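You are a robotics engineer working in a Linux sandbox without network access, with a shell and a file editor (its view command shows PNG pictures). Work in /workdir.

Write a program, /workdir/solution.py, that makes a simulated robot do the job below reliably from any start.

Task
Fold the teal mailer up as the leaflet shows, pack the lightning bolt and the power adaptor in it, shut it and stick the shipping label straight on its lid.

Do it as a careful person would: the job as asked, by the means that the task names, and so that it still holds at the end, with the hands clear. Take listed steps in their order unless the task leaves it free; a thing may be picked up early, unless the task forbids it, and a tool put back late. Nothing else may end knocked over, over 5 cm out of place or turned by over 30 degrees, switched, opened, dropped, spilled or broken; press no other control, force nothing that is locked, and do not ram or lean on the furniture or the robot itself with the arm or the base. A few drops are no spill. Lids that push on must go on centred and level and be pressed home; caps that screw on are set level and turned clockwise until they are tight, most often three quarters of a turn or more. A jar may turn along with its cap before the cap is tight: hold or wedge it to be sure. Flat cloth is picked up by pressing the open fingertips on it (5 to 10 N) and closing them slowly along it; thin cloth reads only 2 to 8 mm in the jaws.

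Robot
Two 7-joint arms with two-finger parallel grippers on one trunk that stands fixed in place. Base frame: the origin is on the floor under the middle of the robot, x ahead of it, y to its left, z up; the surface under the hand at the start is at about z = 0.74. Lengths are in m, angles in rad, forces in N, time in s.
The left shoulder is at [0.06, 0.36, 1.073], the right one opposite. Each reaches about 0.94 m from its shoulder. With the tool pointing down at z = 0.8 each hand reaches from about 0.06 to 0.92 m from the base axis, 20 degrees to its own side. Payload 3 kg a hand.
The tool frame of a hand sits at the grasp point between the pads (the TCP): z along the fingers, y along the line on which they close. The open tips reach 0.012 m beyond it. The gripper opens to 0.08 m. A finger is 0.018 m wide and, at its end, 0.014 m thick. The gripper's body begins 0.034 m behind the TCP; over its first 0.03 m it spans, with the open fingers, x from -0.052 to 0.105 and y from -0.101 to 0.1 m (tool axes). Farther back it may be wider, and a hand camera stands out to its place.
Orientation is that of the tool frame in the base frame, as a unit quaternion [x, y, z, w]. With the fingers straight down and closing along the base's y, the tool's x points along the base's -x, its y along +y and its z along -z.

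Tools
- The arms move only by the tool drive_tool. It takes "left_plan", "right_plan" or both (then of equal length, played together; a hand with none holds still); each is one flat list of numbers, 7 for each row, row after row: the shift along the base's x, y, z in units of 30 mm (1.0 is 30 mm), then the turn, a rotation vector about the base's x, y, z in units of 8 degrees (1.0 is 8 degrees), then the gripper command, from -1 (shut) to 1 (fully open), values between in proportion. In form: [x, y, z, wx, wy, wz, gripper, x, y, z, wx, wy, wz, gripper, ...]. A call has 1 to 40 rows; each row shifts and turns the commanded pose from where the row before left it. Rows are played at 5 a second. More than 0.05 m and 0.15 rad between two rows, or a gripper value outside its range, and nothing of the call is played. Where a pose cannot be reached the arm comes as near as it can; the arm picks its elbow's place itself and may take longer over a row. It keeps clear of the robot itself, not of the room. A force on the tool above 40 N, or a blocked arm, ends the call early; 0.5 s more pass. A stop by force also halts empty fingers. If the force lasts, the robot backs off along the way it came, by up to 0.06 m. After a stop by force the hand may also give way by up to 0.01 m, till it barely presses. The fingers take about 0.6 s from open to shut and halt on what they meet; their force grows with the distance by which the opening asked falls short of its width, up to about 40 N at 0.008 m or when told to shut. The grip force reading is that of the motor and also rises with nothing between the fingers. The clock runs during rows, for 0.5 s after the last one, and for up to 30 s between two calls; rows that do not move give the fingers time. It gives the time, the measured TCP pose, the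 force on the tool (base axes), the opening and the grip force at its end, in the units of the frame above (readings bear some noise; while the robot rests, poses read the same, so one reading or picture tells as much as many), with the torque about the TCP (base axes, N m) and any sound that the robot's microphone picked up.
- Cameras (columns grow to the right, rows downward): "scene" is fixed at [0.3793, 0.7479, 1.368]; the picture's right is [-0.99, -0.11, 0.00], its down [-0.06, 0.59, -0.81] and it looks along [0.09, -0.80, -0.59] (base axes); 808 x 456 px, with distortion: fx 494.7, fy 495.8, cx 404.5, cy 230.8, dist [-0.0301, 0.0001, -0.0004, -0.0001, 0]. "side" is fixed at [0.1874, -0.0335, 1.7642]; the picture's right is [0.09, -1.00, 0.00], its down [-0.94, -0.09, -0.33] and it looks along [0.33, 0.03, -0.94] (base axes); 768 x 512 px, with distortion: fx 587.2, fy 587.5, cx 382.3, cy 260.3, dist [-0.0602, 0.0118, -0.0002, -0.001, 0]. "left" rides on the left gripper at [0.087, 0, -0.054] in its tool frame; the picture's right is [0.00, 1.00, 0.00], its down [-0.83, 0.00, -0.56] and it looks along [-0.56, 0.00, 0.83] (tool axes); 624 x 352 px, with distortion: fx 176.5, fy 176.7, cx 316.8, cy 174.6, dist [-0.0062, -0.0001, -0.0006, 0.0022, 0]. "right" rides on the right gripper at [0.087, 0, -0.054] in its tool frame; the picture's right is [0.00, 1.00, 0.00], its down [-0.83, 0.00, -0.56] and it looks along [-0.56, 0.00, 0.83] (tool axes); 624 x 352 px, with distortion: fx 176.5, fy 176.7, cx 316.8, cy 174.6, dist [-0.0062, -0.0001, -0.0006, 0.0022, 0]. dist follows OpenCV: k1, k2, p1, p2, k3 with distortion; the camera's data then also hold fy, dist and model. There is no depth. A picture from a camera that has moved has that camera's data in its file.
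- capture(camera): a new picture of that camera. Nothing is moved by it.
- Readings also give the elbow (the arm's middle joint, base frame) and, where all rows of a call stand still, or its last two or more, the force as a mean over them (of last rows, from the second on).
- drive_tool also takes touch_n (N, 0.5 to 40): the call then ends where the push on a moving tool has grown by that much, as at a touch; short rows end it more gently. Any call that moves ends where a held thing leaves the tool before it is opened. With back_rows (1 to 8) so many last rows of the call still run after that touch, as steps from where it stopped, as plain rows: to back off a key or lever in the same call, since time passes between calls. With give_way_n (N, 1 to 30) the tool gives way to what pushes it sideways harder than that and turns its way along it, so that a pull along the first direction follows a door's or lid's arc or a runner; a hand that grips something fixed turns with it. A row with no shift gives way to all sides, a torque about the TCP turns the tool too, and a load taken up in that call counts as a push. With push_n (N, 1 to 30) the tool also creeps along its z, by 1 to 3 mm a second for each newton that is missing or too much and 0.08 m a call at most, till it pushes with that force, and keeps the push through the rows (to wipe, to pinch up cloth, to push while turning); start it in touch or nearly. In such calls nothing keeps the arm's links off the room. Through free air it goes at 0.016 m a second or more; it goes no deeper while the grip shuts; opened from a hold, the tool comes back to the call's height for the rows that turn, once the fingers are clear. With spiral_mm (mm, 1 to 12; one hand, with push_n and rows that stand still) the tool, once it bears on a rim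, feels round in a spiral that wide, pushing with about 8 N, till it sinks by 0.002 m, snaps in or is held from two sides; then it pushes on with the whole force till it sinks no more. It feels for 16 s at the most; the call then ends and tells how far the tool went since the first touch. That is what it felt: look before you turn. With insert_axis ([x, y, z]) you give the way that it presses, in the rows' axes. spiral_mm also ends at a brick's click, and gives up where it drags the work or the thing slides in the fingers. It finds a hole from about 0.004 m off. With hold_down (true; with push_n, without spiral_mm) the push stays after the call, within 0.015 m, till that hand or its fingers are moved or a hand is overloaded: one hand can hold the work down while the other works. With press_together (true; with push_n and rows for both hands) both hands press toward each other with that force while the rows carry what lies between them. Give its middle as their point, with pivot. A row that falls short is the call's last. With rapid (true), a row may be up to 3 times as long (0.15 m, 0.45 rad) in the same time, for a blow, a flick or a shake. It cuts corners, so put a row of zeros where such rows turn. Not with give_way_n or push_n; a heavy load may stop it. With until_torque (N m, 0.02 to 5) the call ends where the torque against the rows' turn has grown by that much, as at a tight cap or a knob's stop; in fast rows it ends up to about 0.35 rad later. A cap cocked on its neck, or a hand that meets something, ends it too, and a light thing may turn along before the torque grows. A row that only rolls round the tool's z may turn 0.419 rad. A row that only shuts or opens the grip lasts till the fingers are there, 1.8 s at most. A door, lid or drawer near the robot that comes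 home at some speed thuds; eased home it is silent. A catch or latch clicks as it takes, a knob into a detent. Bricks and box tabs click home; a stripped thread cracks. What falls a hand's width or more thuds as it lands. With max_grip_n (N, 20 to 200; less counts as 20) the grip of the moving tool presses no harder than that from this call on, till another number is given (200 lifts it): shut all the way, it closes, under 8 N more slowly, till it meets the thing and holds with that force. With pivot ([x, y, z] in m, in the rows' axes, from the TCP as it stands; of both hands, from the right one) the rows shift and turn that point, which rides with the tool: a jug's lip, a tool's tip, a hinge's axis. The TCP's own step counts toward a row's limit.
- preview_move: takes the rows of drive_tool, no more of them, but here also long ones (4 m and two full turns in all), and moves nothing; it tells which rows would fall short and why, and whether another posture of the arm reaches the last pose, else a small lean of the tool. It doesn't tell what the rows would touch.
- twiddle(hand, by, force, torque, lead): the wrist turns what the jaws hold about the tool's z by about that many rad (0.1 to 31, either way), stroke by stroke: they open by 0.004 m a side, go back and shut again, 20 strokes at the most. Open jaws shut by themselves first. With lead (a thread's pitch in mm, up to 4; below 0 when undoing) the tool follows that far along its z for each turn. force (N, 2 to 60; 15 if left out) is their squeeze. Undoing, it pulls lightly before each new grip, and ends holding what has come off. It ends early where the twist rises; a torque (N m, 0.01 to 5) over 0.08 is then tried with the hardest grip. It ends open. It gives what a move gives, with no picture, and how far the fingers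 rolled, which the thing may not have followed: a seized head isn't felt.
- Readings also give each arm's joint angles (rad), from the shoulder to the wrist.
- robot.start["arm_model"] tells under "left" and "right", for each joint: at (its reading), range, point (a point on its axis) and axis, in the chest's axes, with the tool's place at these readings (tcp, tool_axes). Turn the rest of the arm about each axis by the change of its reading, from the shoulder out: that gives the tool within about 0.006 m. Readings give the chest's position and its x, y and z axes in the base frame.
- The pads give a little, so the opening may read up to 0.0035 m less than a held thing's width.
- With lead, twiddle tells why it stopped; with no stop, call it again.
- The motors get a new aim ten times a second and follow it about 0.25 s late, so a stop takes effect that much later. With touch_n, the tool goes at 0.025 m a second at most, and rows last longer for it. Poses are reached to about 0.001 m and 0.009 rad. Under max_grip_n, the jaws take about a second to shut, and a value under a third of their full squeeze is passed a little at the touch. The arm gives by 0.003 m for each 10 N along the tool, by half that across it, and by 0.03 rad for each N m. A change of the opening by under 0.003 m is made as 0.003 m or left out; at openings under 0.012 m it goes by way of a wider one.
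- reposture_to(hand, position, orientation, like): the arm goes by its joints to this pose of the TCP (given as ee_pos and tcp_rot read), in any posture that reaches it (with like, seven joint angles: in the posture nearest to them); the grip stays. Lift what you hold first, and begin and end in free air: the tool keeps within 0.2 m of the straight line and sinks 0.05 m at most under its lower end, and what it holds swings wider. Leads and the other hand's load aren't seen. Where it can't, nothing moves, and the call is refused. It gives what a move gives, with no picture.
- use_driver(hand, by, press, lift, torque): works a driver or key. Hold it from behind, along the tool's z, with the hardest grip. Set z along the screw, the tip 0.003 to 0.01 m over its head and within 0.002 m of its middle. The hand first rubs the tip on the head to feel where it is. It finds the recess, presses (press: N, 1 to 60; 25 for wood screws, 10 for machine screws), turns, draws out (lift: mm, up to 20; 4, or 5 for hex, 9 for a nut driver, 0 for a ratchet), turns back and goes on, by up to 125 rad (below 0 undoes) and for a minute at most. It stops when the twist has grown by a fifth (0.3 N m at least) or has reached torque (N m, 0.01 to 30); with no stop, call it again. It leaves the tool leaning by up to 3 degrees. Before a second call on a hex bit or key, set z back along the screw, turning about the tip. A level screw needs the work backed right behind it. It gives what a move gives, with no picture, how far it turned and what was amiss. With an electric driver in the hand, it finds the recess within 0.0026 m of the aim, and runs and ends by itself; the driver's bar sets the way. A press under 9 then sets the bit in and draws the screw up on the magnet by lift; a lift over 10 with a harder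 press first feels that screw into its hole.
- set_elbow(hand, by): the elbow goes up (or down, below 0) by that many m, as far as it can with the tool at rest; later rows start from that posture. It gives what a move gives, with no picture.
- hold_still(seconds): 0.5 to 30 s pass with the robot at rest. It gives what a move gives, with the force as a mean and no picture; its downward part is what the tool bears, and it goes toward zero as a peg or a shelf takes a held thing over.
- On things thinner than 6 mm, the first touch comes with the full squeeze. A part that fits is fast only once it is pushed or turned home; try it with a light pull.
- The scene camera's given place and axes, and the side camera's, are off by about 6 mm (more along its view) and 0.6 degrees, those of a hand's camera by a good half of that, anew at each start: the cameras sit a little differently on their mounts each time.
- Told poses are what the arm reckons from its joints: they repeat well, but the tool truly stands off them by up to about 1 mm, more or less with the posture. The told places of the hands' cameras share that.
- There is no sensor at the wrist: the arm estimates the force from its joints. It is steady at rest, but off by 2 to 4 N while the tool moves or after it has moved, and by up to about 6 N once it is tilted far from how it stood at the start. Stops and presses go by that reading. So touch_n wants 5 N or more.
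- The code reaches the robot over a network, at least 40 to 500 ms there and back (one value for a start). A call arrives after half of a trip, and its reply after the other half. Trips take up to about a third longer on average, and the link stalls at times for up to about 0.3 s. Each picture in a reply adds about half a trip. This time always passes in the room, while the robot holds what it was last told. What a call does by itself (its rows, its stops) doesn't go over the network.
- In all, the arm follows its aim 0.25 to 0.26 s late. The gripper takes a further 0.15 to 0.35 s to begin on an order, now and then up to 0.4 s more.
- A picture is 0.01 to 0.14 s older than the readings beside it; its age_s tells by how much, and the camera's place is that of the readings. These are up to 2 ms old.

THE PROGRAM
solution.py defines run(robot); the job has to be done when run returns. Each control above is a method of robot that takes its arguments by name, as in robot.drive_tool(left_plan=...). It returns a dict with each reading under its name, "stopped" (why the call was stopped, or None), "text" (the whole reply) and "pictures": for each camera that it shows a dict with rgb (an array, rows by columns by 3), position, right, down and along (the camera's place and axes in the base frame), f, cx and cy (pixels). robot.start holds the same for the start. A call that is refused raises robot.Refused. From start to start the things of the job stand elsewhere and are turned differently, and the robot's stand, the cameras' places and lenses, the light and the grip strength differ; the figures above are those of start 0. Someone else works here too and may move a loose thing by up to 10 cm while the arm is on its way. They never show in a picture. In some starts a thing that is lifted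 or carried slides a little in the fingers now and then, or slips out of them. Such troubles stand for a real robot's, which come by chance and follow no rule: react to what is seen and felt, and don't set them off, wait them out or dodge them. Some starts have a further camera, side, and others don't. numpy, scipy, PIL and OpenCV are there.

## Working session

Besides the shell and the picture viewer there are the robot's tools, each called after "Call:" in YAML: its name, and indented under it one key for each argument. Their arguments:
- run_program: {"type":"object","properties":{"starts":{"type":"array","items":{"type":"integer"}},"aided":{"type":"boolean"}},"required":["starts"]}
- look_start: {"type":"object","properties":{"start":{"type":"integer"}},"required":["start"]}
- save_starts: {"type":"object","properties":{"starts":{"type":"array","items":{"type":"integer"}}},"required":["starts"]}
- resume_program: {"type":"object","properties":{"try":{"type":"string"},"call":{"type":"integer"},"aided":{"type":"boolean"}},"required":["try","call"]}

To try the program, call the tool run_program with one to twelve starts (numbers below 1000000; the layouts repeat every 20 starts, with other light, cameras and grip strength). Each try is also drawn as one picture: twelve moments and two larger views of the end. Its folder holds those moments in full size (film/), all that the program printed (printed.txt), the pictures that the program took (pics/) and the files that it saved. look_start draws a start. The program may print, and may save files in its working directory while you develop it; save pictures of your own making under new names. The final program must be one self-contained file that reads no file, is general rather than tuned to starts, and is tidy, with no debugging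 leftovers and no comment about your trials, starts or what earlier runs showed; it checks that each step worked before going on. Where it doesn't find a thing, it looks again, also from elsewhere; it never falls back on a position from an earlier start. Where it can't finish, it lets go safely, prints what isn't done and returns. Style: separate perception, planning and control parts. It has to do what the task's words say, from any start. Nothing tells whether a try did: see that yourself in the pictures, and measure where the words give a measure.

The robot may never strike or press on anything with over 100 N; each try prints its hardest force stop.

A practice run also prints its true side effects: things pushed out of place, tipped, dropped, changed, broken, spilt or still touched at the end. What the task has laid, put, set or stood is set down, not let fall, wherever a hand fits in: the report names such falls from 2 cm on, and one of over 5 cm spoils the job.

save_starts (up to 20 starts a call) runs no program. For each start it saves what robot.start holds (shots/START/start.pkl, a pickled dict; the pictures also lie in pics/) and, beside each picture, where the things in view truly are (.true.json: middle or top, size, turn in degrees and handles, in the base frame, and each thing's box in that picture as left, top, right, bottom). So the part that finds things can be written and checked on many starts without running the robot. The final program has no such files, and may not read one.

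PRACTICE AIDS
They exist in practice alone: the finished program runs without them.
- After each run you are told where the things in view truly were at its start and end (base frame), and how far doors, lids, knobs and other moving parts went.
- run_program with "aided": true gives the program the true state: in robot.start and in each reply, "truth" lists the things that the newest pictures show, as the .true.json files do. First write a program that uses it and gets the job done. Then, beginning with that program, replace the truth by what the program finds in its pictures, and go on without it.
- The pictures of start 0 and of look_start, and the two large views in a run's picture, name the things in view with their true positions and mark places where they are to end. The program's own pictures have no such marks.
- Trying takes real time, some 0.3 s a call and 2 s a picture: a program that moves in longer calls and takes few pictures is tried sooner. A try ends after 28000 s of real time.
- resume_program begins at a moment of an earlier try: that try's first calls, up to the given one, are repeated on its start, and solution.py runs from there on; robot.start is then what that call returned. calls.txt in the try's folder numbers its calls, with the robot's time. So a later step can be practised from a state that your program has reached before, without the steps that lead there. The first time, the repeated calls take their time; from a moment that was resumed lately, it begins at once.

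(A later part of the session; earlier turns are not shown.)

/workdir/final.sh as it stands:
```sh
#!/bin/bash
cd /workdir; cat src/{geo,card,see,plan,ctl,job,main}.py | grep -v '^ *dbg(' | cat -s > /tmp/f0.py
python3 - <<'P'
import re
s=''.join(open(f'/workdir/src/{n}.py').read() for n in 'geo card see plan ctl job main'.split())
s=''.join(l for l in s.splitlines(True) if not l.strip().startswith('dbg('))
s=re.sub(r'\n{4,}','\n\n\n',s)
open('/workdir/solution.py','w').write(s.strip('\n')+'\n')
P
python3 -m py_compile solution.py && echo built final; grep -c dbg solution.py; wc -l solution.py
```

View /workdir/view/packed.png

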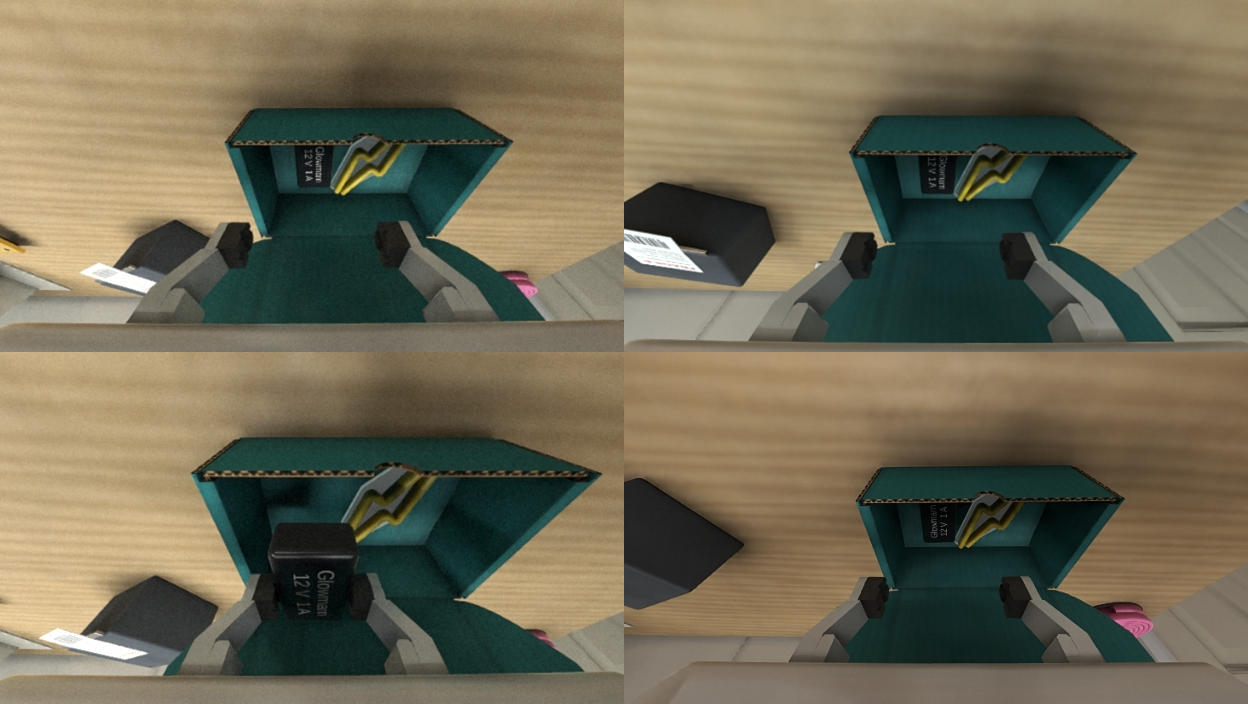

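```bash
cd /workdir; grep -A22 "==== raising the front wall 0" runs/103_start313/dbg.txt | sed 's/J\[[^]]*\]//g' | cut -c1-260; cat tools/stops.py; python3 tools/stops.py 103_start313 | cut -c1-300
```

```text
113 #62 ==== raising the front wall 0:
129 #69 confirm: sup 0.87 at(335,-47,-76) err(0.0,-0.7,-0.3) EST  TRUE 
141 #74 in: r[  27.8 -128.7   12.6] w0.0 F[-2.1 -9.   1.3]  l[-0.1 18.  17.5] w40.0 F[-3.5  4.7 20.8]  box[ 1. -0.  1.] -76/0 
143 #75 in: r[  28.1 -128.3   12.6] w0.0 F[ -0.9 -14.4   2.7]  l[ 0.2 18.1 17.5] w40.0 F[-4.   6.9 20.6]  box[ 1. -0.  1.] -76/0 
146 #76 top: r[  28.4 -107.4   60.3] w0.0 F[  2.5 -10.4   6.3]  l[ 0.5 18.4 17.7] w40.0 F[-1.9  9.3 19.9]  box[1. 1. 1.] -76/0 f=48
147 #77 TROUBLE stopped in row 2 (left hand): the force on the tool passed its limit at 40 N (the readings are from after the stop): l[ 1.  16.9 17.9] w40.0 F[ 1.3 -0.4  0.2]  r[  27.4 -121.2   61.5] w0.0 F[0.8 1.1 0.4]  box[ 1. -0.  2.] -76/0 f=20
165 #87 look: sup 1.00 at(335,-47,-76) err(0.2,0.0,-0.1) EST f=19 TRUE f=20
165 #87 ==== raising the front wall 1:
182 #94 confirm: sup 0.68 at(335,-49,-76) err(0.1,-2.0,-0.0) EST f=19 TRUE f=20
196 #97 over: r[ 27.8 -52.1  62.1] w0.0 F[ 0.8 -1.7  0.3]  l[ 0.4 23.1 17.6] w40.0 F[-0.5 -0.1 12.3]  box[0. 1. 1.] -76/0 f=109
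211 #105 look: sup 0.99 at(336,-47,-76) err(-0.2,-0.3,0.1) EST f=61 TRUE f=61
211 #105 ==== raising the back wall 0:
211 #105 carry left (60, 0) [-0.6  0.7  2.1  2.5 -1.1  1.4  0.8]:
226 #113 confirm: sup 0.89 at(336,-48,-76) err(0.0,-0.8,0.1) EST f=61 TRUE f=61
238 #116 carried: l[-116.6   60.5  313.2] w2.7 F[ 1.6 -0.7  0.2]  box[-37. 127. 260.] -90/17 f=34
239 #117 swung: l[-116.6   60.4  313.3] w2.7 F[ 2.3  0.  -0.5]  box[-37. 127. 260.] -90/17 f=34
244 #120 hanging [ 0.8 -2.3 -1.5] [-89.9 -17.1   0.1   0.3] 0.90: r[246.9 246.2 308. ] w79.9 F[-0.4  4.  -3. ]  sup 0.90 at(451,18,-90) err(0.8,-2.3,0.1) EST f=34 TRUE f=34
259 #124 125: l[-116.9   59.9  313. ] w2.7 F[ 1.  -2.4 -1.7]  r[ 80.3 110.  372.4] w2.7 F[ 2.7  5.5 -2.6]  box[-38. 125. 258.] -91/18 f=34 l=5
280 #135 released: sup 0.49 at(447,9,-91) err(0.7,-0.4,0.1) EST b=57 f=61 TRUE b=57 f=61 l=2
286 #137 laid: l[-61.  -63.9 220.8] w60.3 F[ 1.8  0.6 -1.4]  r[480.1 -26.  339.4] w0.0 F[ 0.1  0.8 -0.5]  box[1. 1. 1.] -91/0 b=57 f=61 l=2
295 #142 look: sup 0.99 at(447,9,-91) err(0.5,0.0,0.2) EST b=59 f=60 TRUE b=57 f=61 l=2
295 #142 ==== standing the walls up 0:
301 #146 confirm: sup 0.71 at(447,10,-91) err(0.8,0.9,0.2) EST b=59 f=60 TRUE b=57 f=61 l=2
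import sys,pickle,glob,re
for d in sorted(glob.glob('/workdir/runs/'+sys.argv[1]+'*')):
    try: L=pickle.load(open(d+'/log.pkl','rb'))
    except Exception: continue
    D=[l for l in open(d+'/dbg.txt') if re.match(r'\d+ #\d+',l)]
    def ctx(i):
        step=last=''
        for l in D:
            n=int(re.match(r'\d+ #(\d+)',l).group(1))
            if n>i: break
            t=l.split(' ',2)[2].split(':')[0][:28]
            if t.startswith('===='): step=t[5:]; last=''
            else: last=t[:12]
        return step+' / '+last
    print(d.split('/')[-1], f"{L[-1][2].get('clock')}s", [l.split(' ',2)[2].split(':')[0][:70] for l in D if 'TROUBLE' in l or 'NOT DONE' in l or 'CRASH' in l])
    for i,(n,k,r) in enumerate(L):
        s=r.get('stopped')
        if s and 'touch_n' not in k and not('left the tool' in s and len(sys.argv)<3): print('   ',i,ctx(i),'|',s[:90])
103_start313 Nones ['TROUBLE stopped in row 2 (left hand)']
    76 raising the front wall  / top | stopped in row 2 (left hand): the force on the tool passed its limit at 40 N (the readings
```

```bash
cd /workdir; ./final.sh; cp solution.py old/final_104.py; python3 -m pyflakes solution.py 2>/dev/null | head; awk 'length>135' solution.py | wc -l; grep -n "open(" solution.py | grep -v opened
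```

```text
built final
0
1882 solution.py
0
```

Call:
run_program:
  starts: [400,402,405,409,410,412,413,414,415,418]

```text
start 400: the program ran to its end; ended at 932 s after 479 calls; force stops 0; side effects: none; picture: runs/104_start400/film.png
truly, at the start (base frame, m): teal mailer middle [0.535, 0.075, 0.741], turned 140.0 degrees; lightning bolt middle [0.68, 0.281, 0.748], turned 112.0 degrees; teal mailer inside top [0.533, 0.072, 0.743], turned 140.0 degrees; power adaptor middle [0.425, 0.298, 0.751], turned 123.0 degrees; shipping label middle [0.483, -0.34, 0.815], turned -65.0 degrees; teal mailer left lid wing middle [0.502, -0.126, 0.741], turned to 0.0 degrees (shut 90.0, open 0.0); teal mailer right front ear middle [0.504, 0.216, 0.741], turned to -0.0 degrees (shut 90.0, open 0.0); teal mailer left back ear middle [0.567, -0.065, 0.741], turned to 0.0 degrees (shut 90.0, open 0.0); teal mailer lid middle [0.422, -0.058, 0.741], turned to -0.0 degrees (shut 90.0, open 0.0); teal mailer back wall middle [0.478, 0.008, 0.741], turned to -0.0 degrees (shut 90.0, open 0.0); label feeder middle [0.518, -0.324, 0.777], turned -65.0 degrees; teal mailer tuck flap middle [0.368, -0.121, 0.741], turned to -0.0 degrees (shut 90.0, open 0.0); teal mailer right wall top middle [0.414, 0.179, 0.741], turned to 0.0 degrees (shut 90.0, open 0.0); teal mailer left outer wall middle [0.63, -0.006, 0.741], turned to -0.0 degrees (shut 90.0, open 0.0); teal mailer right inner wall middle [0.388, 0.201, 0.741], turned to 0.0 degrees (shut 90.0, open 0.0); teal mailer right outer wall middle [0.44, 0.156, 0.741], turned to -0.0 degrees (shut 90.0, open 0.0)
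truly, at the end (base frame, m): teal mailer middle [0.474, 0.001, 0.741], turned -91.0 degrees; lightning bolt middle [0.472, 0.025, 0.751], turned 133.0 degrees; teal mailer inside top [0.478, 0.001, 0.743], turned -91.0 degrees; power adaptor middle [0.464, -0.037, 0.754], turned 178.0 degrees; shipping label middle [0.475, -0.019, 0.806], turned -91.0 degrees; teal mailer left wall top middle [0.476, 0.091, 0.805], turned to 86.8 degrees (shut 90.0, open 0.0); teal mailer right wall top middle [0.473, -0.089, 0.804], turned to 91.1 degrees (shut 90.0, open 0.0); teal mailer left lid wing middle [0.476, 0.082, 0.781], turned to 93.0 degrees (shut 90.0, open 0.0); teal mailer right lid wing middle [0.474, -0.08, 0.781], turned to 92.9 degrees (shut 90.0, open 0.0); teal mailer left outer wall middle [0.476, 0.095, 0.773], turned to 89.6 degrees (shut 90.0, open 0.0); teal mailer right outer wall middle [0.473, -0.092, 0.773], turned to 89.6 degrees (shut 90.0, open 0.0); teal mailer left inner wall middle [0.476, 0.088, 0.774], turned to 92.5 degrees (shut 90.0, open 0.0); teal mailer right inner wall middle [0.473, -0.085, 0.773], turned to 88.3 degrees (shut 90.0, open 0.0); teal mailer left front ear middle [0.444, 0.092, 0.772], turned to 89.5 degrees (shut 90.0, open 0.0); teal mailer right front ear middle [0.441, -0.088, 0.772], turned to 89.5 degrees (shut 90.0, open 0.0); teal mailer right back ear middle [0.504, -0.089, 0.771], turned to 89.5 degrees (shut 90.0, open 0.0)
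truly, parts that move: teal mailer left lid wing turns from 90 (shut) to 0 (open) degrees: 0 at the start, -39.1 to 161.3 on the way, 93 at the end; teal mailer right front ear turns from 90 (shut) to 0 (open) degrees: -0 at the start, -14.6 to 143.6 on the way, 89.5 at the end; teal mailer left back ear turns from 90 (shut) to 0 (open) degrees: 0 at the start, -16.5 to 153.6 on the way, 89.5 at the end; teal mailer lid turns from 90 (shut) to 0 (open) degrees: -0 at the start, -0.5 to 89.6 on the way, 89.6 at the end; teal mailer back wall turns from 90 (shut) to 0 (open) degrees: -0 at the start, -0.7 to 143.8 on the way, 90.8 at the end; teal mailer tuck flap turns from 90 (shut) to 0 (open) degrees: -0 at the start, -0 to 121 on the way, 90.1 at the end; teal mailer right wall top turns from 90 (shut) to 0 (open) degrees: 0 at the start, -0.6 to 97.7 on the way, 91.1 at the end; teal mailer left outer wall turns from 90 (shut) to 0 (open) degrees: -0 at the start, -0 to 90.4 on the way, 89.6 at the end
The mailer is folded, packed, shut and labelled.

start 402: the program ran to its end; ended at 1109 s after 529 calls; force stops 1, the hardest at 40 N; side effects: none; picture: runs/104_start402/film.png
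truly, at the start (base frame, m): teal mailer middle [0.487, -0.149, 0.741], turned 17.0 degrees; lightning bolt middle [0.503, 0.276, 0.748], turned 108.0 degrees; teal mailer inside top [0.486, -0.145, 0.743], turned 17.0 degrees; power adaptor middle [0.32, 0.276, 0.751], turned -129.0 degrees; shipping label middle [0.508, -0.395, 0.815], turned -90.0 degrees; label feeder middle [0.546, -0.395, 0.777], turned -90.0 degrees; teal mailer front wall middle [0.513, -0.233, 0.741], turned to 0.0 degrees (shut 90.0, open 0.0); teal mailer right front ear middle [0.622, -0.198, 0.741], turned to -0.0 degrees (shut 90.0, open 0.0); teal mailer left front ear middle [0.402, -0.266, 0.741], turned to -0.0 degrees (shut 90.0, open 0.0); teal mailer right outer wall middle [0.607, -0.113, 0.741], turned to -0.0 degrees (shut 90.0, open 0.0); teal mailer right wall top middle [0.64, -0.102, 0.741], turned to 0.0 degrees (shut 90.0, open 0.0); mailer leaflet middle [0.829, -0.05, 0.873], turned -90.0 degrees; teal mailer left outer wall middle [0.367, -0.186, 0.741], turned to -0.0 degrees (shut 90.0, open 0.0); teal mailer right inner wall middle [0.673, -0.092, 0.741], turned to 0.0 degrees (shut 90.0, open 0.0); teal mailer right lid wing middle [0.537, 0.049, 0.741], turned to 0.0 degrees (shut 90.0, open 0.0); teal mailer left wall top middle [0.334, -0.196, 0.741], turned to 0.0 degrees (shut 90.0, open 0.0)
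truly, at the end (base frame, m): teal mailer middle [0.475, 0.007, 0.741], turned -89.0 degrees; lightning bolt middle [0.472, 0.029, 0.751], turned 135.0 degrees; teal mailer inside top [0.479, 0.007, 0.743], turned -89.0 degrees; power adaptor middle [0.468, -0.032, 0.754], turned 0.0 degrees; shipping label middle [0.479, -0.015, 0.806], turned -89.0 degrees; teal mailer right wall top middle [0.476, -0.083, 0.805], turned to 89.1 degrees (shut 90.0, open 0.0); teal mailer left wall top middle [0.474, 0.097, 0.805], turned to 88.0 degrees (shut 90.0, open 0.0); teal mailer right lid wing middle [0.476, -0.073, 0.781], turned to 93.6 degrees (shut 90.0, open 0.0); teal mailer left lid wing middle [0.474, 0.088, 0.781], turned to 94.0 degrees (shut 90.0, open 0.0); teal mailer right outer wall middle [0.476, -0.086, 0.773], turned to 89.6 degrees (shut 90.0, open 0.0); teal mailer left outer wall middle [0.474, 0.101, 0.773], turned to 89.6 degrees (shut 90.0, open 0.0); teal mailer right inner wall middle [0.476, -0.079, 0.774], turned to 90.3 degrees (shut 90.0, open 0.0); teal mailer left inner wall middle [0.474, 0.094, 0.774], turned to 91.3 degrees (shut 90.0, open 0.0); teal mailer right front ear middle [0.444, -0.083, 0.772], turned to 89.5 degrees (shut 90.0, open 0.0); teal mailer left front ear middle [0.442, 0.097, 0.772], turned to 89.5 degrees (shut 90.0, open 0.0); teal mailer left back ear middle [0.505, 0.098, 0.771], turned to 89.5 degrees (shut 90.0, open 0.0)
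truly, parts that move: teal mailer front wall turns from 90 (shut) to 0 (open) degrees: 0 at the start, 0 to 142.5 on the way, 89.4 at the end; teal mailer right front ear turns from 90 (shut) to 0 (open) degrees: -0 at the start, -12.8 to 145 on the way, 89.5 at the end; teal mailer left front ear turns from 90 (shut) to 0 (open) degrees: -0 at the start, -12.8 to 141.7 on the way, 89.5 at the end; teal mailer right outer wall turns from 90 (shut) to 0 (open) degrees: -0 at the start, -2.8 to 90.4 on the way, 89.6 at the end; teal mailer right wall top turns from 90 (shut) to 0 (open) degrees: 0 at the start, -0.7 to 99 on the way, 89.1 at the end; teal mailer left outer wall turns from 90 (shut) to 0 (open) degrees: -0 at the start, -0 to 90.4 on the way, 89.6 at the end; teal mailer right inner wall turns from 90 (shut) to 0 (open) degrees: 0 at the start, -0.4 to 110.3 on the way, 90.3 at the end; teal mailer right lid wing turns from 90 (shut) to 0 (open) degrees: 0 at the start, 0 to 161.8 on the way, 93.6 at the end
Trouble in raising the front wall: stopped in row 2 (left hand): the force on the tool passed its limit at 40 N (the readings are from after the stop)
The mailer is folded, packed, shut and labelled.

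start 405: the program ran to its end; ended at 915 s after 480 calls; force stops 0; side effects: none; picture: runs/104_start405/film.png
truly, at the start (base frame, m): teal mailer middle [0.54, -0.007, 0.741], turned -116.0 degrees; lightning bolt middle [0.521, 0.299, 0.748], turned -13.0 degrees; teal mailer inside top [0.543, -0.009, 0.743], turned -116.0 degrees; power adaptor middle [0.666, 0.254, 0.751], turned -8.0 degrees; shipping label middle [0.763, -0.259, 0.815], turned -127.0 degrees; teal mailer right lid wing middle [0.652, -0.177, 0.741], turned to 0.0 degrees (shut 90.0, open 0.0); teal mailer right back ear middle [0.568, -0.148, 0.741], turned to 0.0 degrees (shut 90.0, open 0.0); teal mailer right inner wall middle [0.456, -0.182, 0.741], turned to 0.0 degrees (shut 90.0, open 0.0); teal mailer right wall top middle [0.471, -0.151, 0.741], turned to 0.0 degrees (shut 90.0, open 0.0); label feeder middle [0.794, -0.282, 0.777], turned -127.0 degrees; teal mailer right outer wall middle [0.486, -0.12, 0.741], turned to -0.0 degrees (shut 90.0, open 0.0); teal mailer lid middle [0.697, -0.082, 0.741], turned to -0.0 degrees (shut 90.0, open 0.0); teal mailer back wall middle [0.619, -0.045, 0.741], turned to -0.0 degrees (shut 90.0, open 0.0); teal mailer tuck flap middle [0.772, -0.118, 0.741], turned to -0.0 degrees (shut 90.0, open 0.0); teal mailer left inner wall middle [0.623, 0.168, 0.741], turned to 0.0 degrees (shut 90.0, open 0.0); teal mailer left front ear middle [0.511, 0.134, 0.741], turned to -0.0 degrees (shut 90.0, open 0.0)
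truly, at the end (base frame, m): teal mailer middle [0.473, 0.0, 0.741], turned -93.0 degrees; lightning bolt middle [0.473, 0.026, 0.751], turned -50.0 degrees; teal mailer inside top [0.477, 0.0, 0.743], turned -93.0 degrees; power adaptor middle [0.464, -0.037, 0.754], turned -3.0 degrees; shipping label middle [0.477, -0.023, 0.804], turned -93.0 degrees; teal mailer left wall top middle [0.477, 0.09, 0.805], turned to 87.5 degrees (shut 90.0, open 0.0); teal mailer right wall top middle [0.469, -0.09, 0.805], turned to 89.4 degrees (shut 90.0, open 0.0); teal mailer left lid wing middle [0.478, 0.082, 0.779], turned to 91.0 degrees (shut 90.0, open 0.0); teal mailer left outer wall middle [0.477, 0.094, 0.773], turned to 89.6 degrees (shut 90.0, open 0.0); teal mailer right lid wing middle [0.471, -0.08, 0.779], turned to 93.5 degrees (shut 90.0, open 0.0); teal mailer left inner wall middle [0.477, 0.087, 0.774], turned to 91.8 degrees (shut 90.0, open 0.0); teal mailer right outer wall middle [0.469, -0.093, 0.773], turned to 89.6 degrees (shut 90.0, open 0.0); teal mailer left front ear middle [0.445, 0.092, 0.772], turned to 89.5 degrees (shut 90.0, open 0.0); teal mailer right inner wall middle [0.469, -0.086, 0.774], turned to 89.9 degrees (shut 90.0, open 0.0); teal mailer left back ear middle [0.508, 0.089, 0.771], turned to 89.5 degrees (shut 90.0, open 0.0); teal mailer right back ear middle [0.5, -0.091, 0.771], turned to 89.5 degrees (shut 90.0, open 0.0)
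truly, parts that move: teal mailer right lid wing turns from 90 (shut) to 0 (open) degrees: 0 at the start, -0.5 to 162.7 on the way, 93.5 at the end; teal mailer right back ear turns from 90 (shut) to 0 (open) degrees: 0 at the start, -14.7 to 149.8 on the way, 89.5 at the end; teal mailer right inner wall turns from 90 (shut) to 0 (open) degrees: 0 at the start, 0 to 105.6 on the way, 89.9 at the end; teal mailer right wall top turns from 90 (shut) to 0 (open) degrees: 0 at the start, -0.2 to 97.9 on the way, 89.4 at the end; teal mailer right outer wall turns from 90 (shut) to 0 (open) degrees: -0 at the start, -2 to 90.4 on the way, 89.6 at the end; teal mailer lid turns from 90 (shut) to 0 (open) degrees: -0 at the start, -0.2 to 91.5 on the way, 91.5 at the end; teal mailer back wall turns from 90 (shut) to 0 (open) degrees: -0 at the start, -0.4 to 143.2 on the way, 90.9 at the end; teal mailer tuck flap turns from 90 (shut) to 0 (open) degrees: -0 at the start, -0.1 to 122.7 on the way, 88.1 at the end
The mailer is folded, packed, shut and labelled.

start 409: the program ran to its end; ended at 998 s after 470 calls; force stops 0; side effects: none; picture: runs/104_start409/film.png
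truly, at the start (base frame, m): teal mailer middle [0.474, 0.077, 0.741], turned -106.0 degrees; lightning bolt middle [0.694, 0.335, 0.748], turned -28.0 degrees; teal mailer inside top [0.478, 0.076, 0.743], turned -106.0 degrees; power adaptor middle [0.455, 0.388, 0.751], turned 0.0 degrees; shipping label middle [0.652, -0.192, 0.815], turned -104.0 degrees; teal mailer right back ear middle [0.526, -0.057, 0.741], turned to 0.0 degrees (shut 90.0, open 0.0); teal mailer right lid wing middle [0.613, -0.072, 0.741], turned to 0.0 degrees (shut 90.0, open 0.0); teal mailer right wall top middle [0.43, -0.076, 0.741], turned to 0.0 degrees (shut 90.0, open 0.0); teal mailer right outer wall middle [0.44, -0.043, 0.741], turned to -0.0 degrees (shut 90.0, open 0.0); label feeder middle [0.689, -0.201, 0.777], turned -104.0 degrees; teal mailer right inner wall middle [0.421, -0.109, 0.741], turned to 0.0 degrees (shut 90.0, open 0.0); teal mailer back wall middle [0.559, 0.053, 0.741], turned to -0.0 degrees (shut 90.0, open 0.0); teal mailer lid middle [0.642, 0.03, 0.741], turned to -0.0 degrees (shut 90.0, open 0.0); teal mailer right front ear middle [0.359, -0.009, 0.741], turned to -0.0 degrees (shut 90.0, open 0.0); teal mailer tuck flap middle [0.721, 0.007, 0.741], turned to -0.0 degrees (shut 90.0, open 0.0); teal mailer left inner wall middle [0.527, 0.264, 0.741], turned to 0.0 degrees (shut 90.0, open 0.0)
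truly, at the end (base frame, m): teal mailer middle [0.474, 0.005, 0.741], turned -91.0 degrees; lightning bolt middle [0.47, 0.031, 0.751], turned -46.0 degrees; teal mailer inside top [0.478, 0.005, 0.743], turned -91.0 degrees; power adaptor middle [0.463, -0.033, 0.754], turned -1.0 degrees; shipping label middle [0.475, -0.016, 0.806], turned -91.0 degrees; teal mailer left wall top middle [0.475, 0.095, 0.805], turned to 87.3 degrees (shut 90.0, open 0.0); teal mailer right wall top middle [0.473, -0.085, 0.804], turned to 90.7 degrees (shut 90.0, open 0.0); teal mailer left lid wing middle [0.476, 0.085, 0.781], turned to 95.0 degrees (shut 90.0, open 0.0); teal mailer right lid wing middle [0.473, -0.075, 0.781], turned to 95.3 degrees (shut 90.0, open 0.0); teal mailer left outer wall middle [0.475, 0.098, 0.773], turned to 89.6 degrees (shut 90.0, open 0.0); teal mailer right outer wall middle [0.473, -0.089, 0.773], turned to 89.6 degrees (shut 90.0, open 0.0); teal mailer left inner wall middle [0.475, 0.091, 0.774], turned to 92.0 degrees (shut 90.0, open 0.0); teal mailer right inner wall middle [0.473, -0.081, 0.773], turned to 88.7 degrees (shut 90.0, open 0.0); teal mailer left front ear middle [0.444, 0.096, 0.772], turned to 89.5 degrees (shut 90.0, open 0.0); teal mailer right back ear middle [0.504, -0.086, 0.771], turned to 89.5 degrees (shut 90.0, open 0.0); teal mailer right front ear middle [0.441, -0.085, 0.772], turned to 89.5 degrees (shut 90.0, open 0.0)
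truly, parts that move: teal mailer right back ear turns from 90 (shut) to 0 (open) degrees: 0 at the start, -14.2 to 151.7 on the way, 89.5 at the end; teal mailer right lid wing turns from 90 (shut) to 0 (open) degrees: 0 at the start, -0.3 to 163.6 on the way, 95.3 at the end; teal mailer right wall top turns from 90 (shut) to 0 (open) degrees: 0 at the start, -0.7 to 98.4 on the way, 90.7 at the end; teal mailer right outer wall turns from 90 (shut) to 0 (open) degrees: -0 at the start, -2.8 to 90.4 on the way, 89.6 at the end; teal mailer right inner wall turns from 90 (shut) to 0 (open) degrees: 0 at the start, -0.4 to 90.3 on the way, 88.7 at the end; teal mailer back wall turns from 90 (shut) to 0 (open) degrees: -0 at the start, -0.3 to 142.9 on the way, 90.7 at the end; teal mailer lid turns from 90 (shut) to 0 (open) degrees: -0 at the start, -0 to 89.7 on the way, 89.7 at the end; teal mailer right front ear turns from 90 (shut) to 0 (open) degrees: -0 at the start, -15.9 to 144.5 on the way, 89.5 at the end
The mailer is folded, packed, shut and labelled.

start 410: the program ran to its end; ended at 1007 s after 505 calls; force stops 0; side effects: none; picture: runs/104_start410/film.png
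truly, at the start (base frame, m): teal mailer middle [0.324, 0.005, 0.741], turned -91.0 degrees; lightning bolt middle [0.31, 0.346, 0.748], turned -87.0 degrees; teal mailer inside top [0.328, 0.005, 0.743], turned -91.0 degrees; power adaptor middle [0.51, 0.253, 0.751], turned -113.0 degrees; shipping label middle [0.478, -0.296, 0.815], turned -114.0 degrees; mailer leaflet middle [0.776, -0.063, 0.873], turned -89.0 degrees; teal mailer tuck flap middle [0.581, 0.0, 0.741], turned to -0.0 degrees (shut 90.0, open 0.0); teal mailer right lid wing middle [0.497, -0.103, 0.741], turned to 0.0 degrees (shut 90.0, open 0.0); teal mailer lid middle [0.498, 0.002, 0.741], turned to -0.0 degrees (shut 90.0, open 0.0); label feeder middle [0.512, -0.311, 0.777], turned -114.0 degrees; teal mailer right back ear middle [0.408, -0.111, 0.741], turned to 0.0 degrees (shut 90.0, open 0.0); teal mailer back wall middle [0.412, 0.004, 0.741], turned to -0.0 degrees (shut 90.0, open 0.0); teal mailer left lid wing middle [0.501, 0.107, 0.741], turned to 0.0 degrees (shut 90.0, open 0.0); pink neon reel middle [0.775, 0.38, 0.758], turned 12.0 degrees; teal mailer right outer wall middle [0.321, -0.119, 0.741], turned to -0.0 degrees (shut 90.0, open 0.0); teal mailer right wall top middle [0.321, -0.154, 0.741], turned to 0.0 degrees (shut 90.0, open 0.0)
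truly, at the end (base frame, m): teal mailer middle [0.473, 0.008, 0.741], turned -91.0 degrees; lightning bolt middle [0.473, 0.033, 0.751], turned -47.0 degrees; teal mailer inside top [0.477, 0.008, 0.743], turned -91.0 degrees; power adaptor middle [0.469, -0.031, 0.754], turned -2.0 degrees; shipping label middle [0.474, -0.014, 0.804], turned -91.0 degrees; teal mailer left wall top middle [0.474, 0.098, 0.805], turned to 86.7 degrees (shut 90.0, open 0.0); teal mailer right wall top middle [0.472, -0.082, 0.805], turned to 89.2 degrees (shut 90.0, open 0.0); teal mailer left lid wing middle [0.475, 0.089, 0.779], turned to 92.7 degrees (shut 90.0, open 0.0); teal mailer right lid wing middle [0.474, -0.074, 0.779], turned to 89.1 degrees (shut 90.0, open 0.0); teal mailer left outer wall middle [0.474, 0.102, 0.773], turned to 89.6 degrees (shut 90.0, open 0.0); teal mailer left inner wall middle [0.474, 0.094, 0.774], turned to 92.6 degrees (shut 90.0, open 0.0); teal mailer right outer wall middle [0.472, -0.086, 0.773], turned to 89.6 degrees (shut 90.0, open 0.0); teal mailer right inner wall middle [0.472, -0.078, 0.774], turned to 90.1 degrees (shut 90.0, open 0.0); teal mailer left front ear middle [0.442, 0.098, 0.772], turned to 89.5 degrees (shut 90.0, open 0.0); teal mailer left back ear middle [0.505, 0.098, 0.771], turned to 89.5 degrees (shut 90.0, open 0.0); teal mailer right front ear middle [0.441, -0.082, 0.772], turned to 89.5 degrees (shut 90.0, open 0.0)
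truly, parts that move: teal mailer tuck flap turns from 90 (shut) to 0 (open) degrees: -0 at the start, -0 to 121.2 on the way, 88.1 at the end; teal mailer right lid wing turns from 90 (shut) to 0 (open) degrees: 0 at the start, -0.3 to 158.3 on the way, 89.1 at the end; teal mailer lid turns from 90 (shut) to 0 (open) degrees: -0 at the start, -0.4 to 91.5 on the way, 91.5 at the end; teal mailer right back ear turns from 90 (shut) to 0 (open) degrees: 0 at the start, -16.6 to 151.5 on the way, 89.5 at the end; teal mailer back wall turns from 90 (shut) to 0 (open) degrees: -0 at the start, -0.4 to 143.8 on the way, 90.9 at the end; teal mailer left lid wing turns from 90 (shut) to 0 (open) degrees: 0 at the start, -38.6 to 161.9 on the way, 92.7 at the end; teal mailer right outer wall turns from 90 (shut) to 0 (open) degrees: -0 at the start, -2.8 to 90.4 on the way, 89.6 at the end; teal mailer right wall top turns from 90 (shut) to 0 (open) degrees: 0 at the start, -0.6 to 98.7 on the way, 89.2 at the end
Trouble in packing the lightning bolt: a hand fell short of its pose
Trouble in packing the power adaptor: the power adaptor is not seen in the box
The mailer is folded, packed, shut and labelled.

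start 412: the program ran to its end; ended at 1178 s after 573 calls; force stops 0; side effects: none; picture: runs/104_start412/film.png
truly, at the start (base frame, m): teal mailer middle [0.636, -0.005, 0.741], turned 157.0 degrees; lightning bolt middle [0.575, 0.421, 0.748], turned 95.0 degrees; teal mailer inside top [0.634, -0.009, 0.743], turned 157.0 degrees; power adaptor middle [0.778, 0.179, 0.751], turned 23.0 degrees; shipping label middle [0.658, -0.345, 0.815], turned -90.0 degrees; teal mailer lid middle [0.567, -0.165, 0.741], turned to -0.0 degrees (shut 90.0, open 0.0); teal mailer tuck flap middle [0.534, -0.241, 0.741], turned to -0.0 degrees (shut 90.0, open 0.0); teal mailer left lid wing middle [0.663, -0.207, 0.741], turned to 0.0 degrees (shut 90.0, open 0.0); label feeder middle [0.696, -0.345, 0.777], turned -90.0 degrees; teal mailer back wall middle [0.601, -0.086, 0.741], turned to -0.0 degrees (shut 90.0, open 0.0); teal mailer left back ear middle [0.707, -0.13, 0.741], turned to 0.0 degrees (shut 90.0, open 0.0); teal mailer right lid wing middle [0.47, -0.124, 0.741], turned to 0.0 degrees (shut 90.0, open 0.0); teal mailer right front ear middle [0.565, 0.12, 0.741], turned to -0.0 degrees (shut 90.0, open 0.0); teal mailer right back ear middle [0.496, -0.039, 0.741], turned to 0.0 degrees (shut 90.0, open 0.0); teal mailer left outer wall middle [0.751, -0.055, 0.741], turned to -0.0 degrees (shut 90.0, open 0.0); teal mailer front wall middle [0.671, 0.075, 0.741], turned to 0.0 degrees (shut 90.0, open 0.0)
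truly, at the end (base frame, m): teal mailer middle [0.476, 0.008, 0.741], turned -90.0 degrees; lightning bolt middle [0.475, 0.03, 0.751], turned 134.0 degrees; teal mailer inside top [0.48, 0.008, 0.743], turned -90.0 degrees; power adaptor middle [0.47, -0.031, 0.754], turned 0.0 degrees; shipping label middle [0.477, -0.014, 0.804], turned -90.0 degrees; teal mailer left wall top middle [0.477, 0.098, 0.805], turned to 87.6 degrees (shut 90.0, open 0.0); teal mailer right wall top middle [0.476, -0.083, 0.804], turned to 91.1 degrees (shut 90.0, open 0.0); teal mailer left lid wing middle [0.478, 0.087, 0.779], turned to 95.3 degrees (shut 90.0, open 0.0); teal mailer right lid wing middle [0.477, -0.073, 0.779], turned to 93.3 degrees (shut 90.0, open 0.0); teal mailer left outer wall middle [0.477, 0.101, 0.773], turned to 89.6 degrees (shut 90.0, open 0.0); teal mailer right outer wall middle [0.476, -0.086, 0.773], turned to 89.6 degrees (shut 90.0, open 0.0); teal mailer left inner wall middle [0.477, 0.094, 0.774], turned to 91.8 degrees (shut 90.0, open 0.0); teal mailer right inner wall middle [0.476, -0.079, 0.773], turned to 88.2 degrees (shut 90.0, open 0.0); teal mailer left front ear middle [0.445, 0.098, 0.772], turned to 89.5 degrees (shut 90.0, open 0.0); teal mailer right front ear middle [0.444, -0.082, 0.772], turned to 89.5 degrees (shut 90.0, open 0.0); teal mailer left back ear middle [0.508, 0.098, 0.771], turned to 89.5 degrees (shut 90.0, open 0.0)
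truly, parts that move: teal mailer lid turns from 90 (shut) to 0 (open) degrees: -0 at the start, -0 to 91.5 on the way, 91.5 at the end; teal mailer tuck flap turns from 90 (shut) to 0 (open) degrees: -0 at the start, -0 to 120.7 on the way, 88.1 at the end; teal mailer left lid wing turns from 90 (shut) to 0 (open) degrees: 0 at the start, -44.1 to 164.9 on the way, 95.3 at the end; teal mailer back wall turns from 90 (shut) to 0 (open) degrees: -0 at the start, -0.3 to 143.8 on the way, 90.9 at the end; teal mailer left back ear turns from 90 (shut) to 0 (open) degrees: 0 at the start, -16.5 to 153 on the way, 89.5 at the end; teal mailer right lid wing turns from 90 (shut) to 0 (open) degrees: 0 at the start, -0.4 to 161.7 on the way, 93.3 at the end; teal mailer right front ear turns from 90 (shut) to 0 (open) degrees: -0 at the start, -12.9 to 143.3 on the way, 89.5 at the end; teal mailer right back ear turns from 90 (shut) to 0 (open) degrees: 0 at the start, -16.5 to 149.1 on the way, 89.5 at the end
Trouble in making room: the lightning bolt is not where it was
The mailer is folded, packed, shut and labelled.

start 413: the program ran to its end; ended at 1055 s after 530 calls; force stops 1, the hardest at 40 N; side effects: none; picture: runs/104_start413/film.png
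truly, at the start (base frame, m): teal mailer middle [0.335, -0.046, 0.741], turned -76.0 degrees; lightning bolt middle [0.588, 0.245, 0.748], turned 178.0 degrees; teal mailer inside top [0.339, -0.045, 0.743], turned -76.0 degrees; power adaptor middle [0.417, 0.265, 0.751], turned 141.0 degrees; shipping label middle [0.457, -0.395, 0.815], turned -69.0 degrees; label feeder middle [0.492, -0.381, 0.777], turned -69.0 degrees; teal mailer right back ear middle [0.446, -0.138, 0.741], turned to 0.0 degrees (shut 90.0, open 0.0); pink neon reel middle [0.775, 0.33, 0.758], turned 12.0 degrees; teal mailer right inner wall middle [0.38, -0.235, 0.741], turned to 0.0 degrees (shut 90.0, open 0.0); teal mailer right lid wing middle [0.529, -0.108, 0.741], turned to 0.0 degrees (shut 90.0, open 0.0); teal mailer right wall top middle [0.372, -0.202, 0.741], turned to 0.0 degrees (shut 90.0, open 0.0); teal mailer right outer wall middle [0.364, -0.168, 0.741], turned to -0.0 degrees (shut 90.0, open 0.0); teal mailer left lid wing middle [0.48, 0.097, 0.741], turned to 0.0 degrees (shut 90.0, open 0.0); teal mailer back wall middle [0.421, -0.026, 0.741], turned to -0.0 degrees (shut 90.0, open 0.0); teal mailer lid middle [0.505, -0.005, 0.741], turned to -0.0 degrees (shut 90.0, open 0.0); teal mailer left back ear middle [0.392, 0.086, 0.741], turned to 0.0 degrees (shut 90.0, open 0.0)
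truly, at the end (base frame, m): teal mailer middle [0.486, -0.006, 0.741], turned -91.0 degrees; lightning bolt middle [0.484, 0.016, 0.751], turned 133.0 degrees; teal mailer inside top [0.49, -0.006, 0.743], turned -91.0 degrees; power adaptor middle [0.479, -0.043, 0.754], turned 177.0 degrees; shipping label middle [0.488, -0.027, 0.806], turned -91.0 degrees; teal mailer left wall top middle [0.488, 0.084, 0.805], turned to 87.7 degrees (shut 90.0, open 0.0); teal mailer right wall top middle [0.484, -0.096, 0.805], turned to 89.7 degrees (shut 90.0, open 0.0); teal mailer left lid wing middle [0.488, 0.076, 0.781], turned to 89.1 degrees (shut 90.0, open 0.0); teal mailer right lid wing middle [0.485, -0.086, 0.781], turned to 94.5 degrees (shut 90.0, open 0.0); teal mailer right outer wall middle [0.484, -0.1, 0.773], turned to 89.6 degrees (shut 90.0, open 0.0); teal mailer left outer wall middle [0.488, 0.087, 0.773], turned to 89.6 degrees (shut 90.0, open 0.0); teal mailer left inner wall middle [0.488, 0.08, 0.774], turned to 91.6 degrees (shut 90.0, open 0.0); teal mailer right inner wall middle [0.484, -0.093, 0.774], turned to 89.6 degrees (shut 90.0, open 0.0); teal mailer left front ear middle [0.456, 0.085, 0.772], turned to 89.5 degrees (shut 90.0, open 0.0); teal mailer right back ear middle [0.515, -0.097, 0.771], turned to 89.5 degrees (shut 90.0, open 0.0); teal mailer right front ear middle [0.452, -0.096, 0.772], turned to 89.5 degrees (shut 90.0, open 0.0)
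truly, parts that move: teal mailer right back ear turns from 90 (shut) to 0 (open) degrees: 0 at the start, -13.8 to 148.4 on the way, 89.5 at the end; teal mailer right inner wall turns from 90 (shut) to 0 (open) degrees: 0 at the start, -0.1 to 110.1 on the way, 89.6 at the end; teal mailer right lid wing turns from 90 (shut) to 0 (open) degrees: 0 at the start, -0.6 to 163.3 on the way, 94.5 at the end; teal mailer right wall top turns from 90 (shut) to 0 (open) degrees: 0 at the start, -0.4 to 98.6 on the way, 89.7 at the end; teal mailer right outer wall turns from 90 (shut) to 0 (open) degrees: -0 at the start, -2.3 to 90.4 on the way, 89.6 at the end; teal mailer left lid wing turns from 90 (shut) to 0 (open) degrees: 0 at the start, -37.8 to 154.5 on the way, 89.1 at the end; teal mailer back wall turns from 90 (shut) to 0 (open) degrees: -0 at the start, -0.2 to 142.8 on the way, 90.5 at the end; teal mailer lid turns from 90 (shut) to 0 (open) degrees: -0 at the start, -0.1 to 89.9 on the way, 89.9 at the end
Trouble in raising the front wall: stopped in row 2 (left hand): the force on the tool passed its limit at 40 N (the readings are from after the stop)
The mailer is folded, packed, shut and labelled.

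start 414: the program ran to its end; ended at 692 s after 359 calls; force stops 0; side effects: none; picture: runs/104_start414/film.png
truly, at the start (base frame, m): teal mailer middle [0.344, -0.038, 0.741], turned -87.0 degrees; lightning bolt middle [0.399, 0.246, 0.748], turned 169.0 degrees; teal mailer inside top [0.348, -0.038, 0.743], turned -87.0 degrees; power adaptor middle [0.559, 0.179, 0.751], turned -84.0 degrees; shipping label middle [0.541, -0.337, 0.815], turned -114.0 degrees; label feeder middle [0.576, -0.353, 0.777], turned -114.0 degrees; teal mailer right lid wing middle [0.524, -0.135, 0.741], turned to 0.0 degrees (shut 90.0, open 0.0); teal mailer right back ear middle [0.436, -0.149, 0.741], turned to 0.0 degrees (shut 90.0, open 0.0); teal mailer right inner wall middle [0.354, -0.232, 0.741], turned to 0.0 degrees (shut 90.0, open 0.0); teal mailer right wall top middle [0.352, -0.198, 0.741], turned to 0.0 degrees (shut 90.0, open 0.0); teal mailer left lid wing middle [0.513, 0.076, 0.741], turned to 0.0 degrees (shut 90.0, open 0.0); teal mailer right outer wall middle [0.35, -0.163, 0.741], turned to -0.0 degrees (shut 90.0, open 0.0); teal mailer lid middle [0.518, -0.029, 0.741], turned to -0.0 degrees (shut 90.0, open 0.0); teal mailer back wall middle [0.432, -0.034, 0.741], turned to -0.0 degrees (shut 90.0, open 0.0); pink neon reel middle [0.825, 0.28, 0.758], turned 12.0 degrees; teal mailer left back ear middle [0.425, 0.081, 0.741], turned to 0.0 degrees (shut 90.0, open 0.0)
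truly, at the end (base frame, m): teal mailer middle [0.288, -0.171, 0.742], turned -70.0 degrees; lightning bolt middle [0.309, -0.138, 0.751], turned 116.0 degrees; teal mailer inside top [0.292, -0.169, 0.743], turned -70.0 degrees; power adaptor middle [0.419, 0.001, 0.751], turned 13.0 degrees; shipping label middle [0.541, -0.337, 0.815], turned -114.0 degrees; teal mailer tuck flap middle [0.253, -0.184, 0.905], turned to 1.4 degrees (shut 90.0, open 0.0); teal mailer right lid wing middle [0.343, -0.262, 0.847], turned to -7.9 degrees (shut 90.0, open 0.0); teal mailer lid middle [0.306, -0.164, 0.845], turned to 42.3 degrees (shut 90.0, open 0.0); teal mailer right wall top middle [0.319, -0.256, 0.804], turned to 94.8 degrees (shut 90.0, open 0.0); teal mailer left lid wing middle [0.272, -0.065, 0.847], turned to -7.7 degrees (shut 90.0, open 0.0); teal mailer right back ear middle [0.348, -0.245, 0.771], turned to 89.5 degrees (shut 90.0, open 0.0); teal mailer right outer wall middle [0.32, -0.259, 0.773], turned to 89.6 degrees (shut 90.0, open 0.0); teal mailer right inner wall middle [0.317, -0.252, 0.773], turned to 84.5 degrees (shut 90.0, open 0.0); teal mailer back wall middle [0.341, -0.152, 0.773], turned to 90.4 degrees (shut 90.0, open 0.0); teal mailer right front ear middle [0.289, -0.266, 0.772], turned to 89.5 degrees (shut 90.0, open 0.0); teal mailer left wall top middle [0.258, -0.086, 0.804], turned to 93.9 degrees (shut 90.0, open 0.0)
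truly, parts that move: teal mailer right lid wing turns from 90 (shut) to 0 (open) degrees: 0 at the start, -8 to 0 on the way, -7.9 at the end; teal mailer right back ear turns from 90 (shut) to 0 (open) degrees: 0 at the start, -17 to 148.2 on the way, 89.5 at the end; teal mailer right inner wall turns from 90 (shut) to 0 (open) degrees: 0 at the start, -0.4 to 96.6 on the way, 84.5 at the end; teal mailer right wall top turns from 90 (shut) to 0 (open) degrees: 0 at the start, -0.7 to 98.7 on the way, 94.8 at the end; teal mailer left lid wing turns from 90 (shut) to 0 (open) degrees: 0 at the start, -16.7 to 1.3 on the way, -7.7 at the end; teal mailer right outer wall turns from 90 (shut) to 0 (open) degrees: -0 at the start, -2.8 to 90.3 on the way, 89.6 at the end; teal mailer lid turns from 90 (shut) to 0 (open) degrees: -0 at the start, -0 to 79.5 on the way, 42.3 at the end; teal mailer back wall turns from 90 (shut) to 0 (open) degrees: -0 at the start, -0.2 to 144 on the way, 90.4 at the end
Trouble in looking: the teal mailer is nowhere to be seen
Trouble in looking: the teal mailer is nowhere to be seen
Not done: packing the power adaptor; creasing the tuck flap; creasing the left wing; creasing the right wing; squaring the wings; shutting the lid; laying the label on; pressing the label on.

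start 415: the program ran to its end; ended at 989 s after 504 calls; force stops 0; side effects: none; picture: runs/104_start415/film.png
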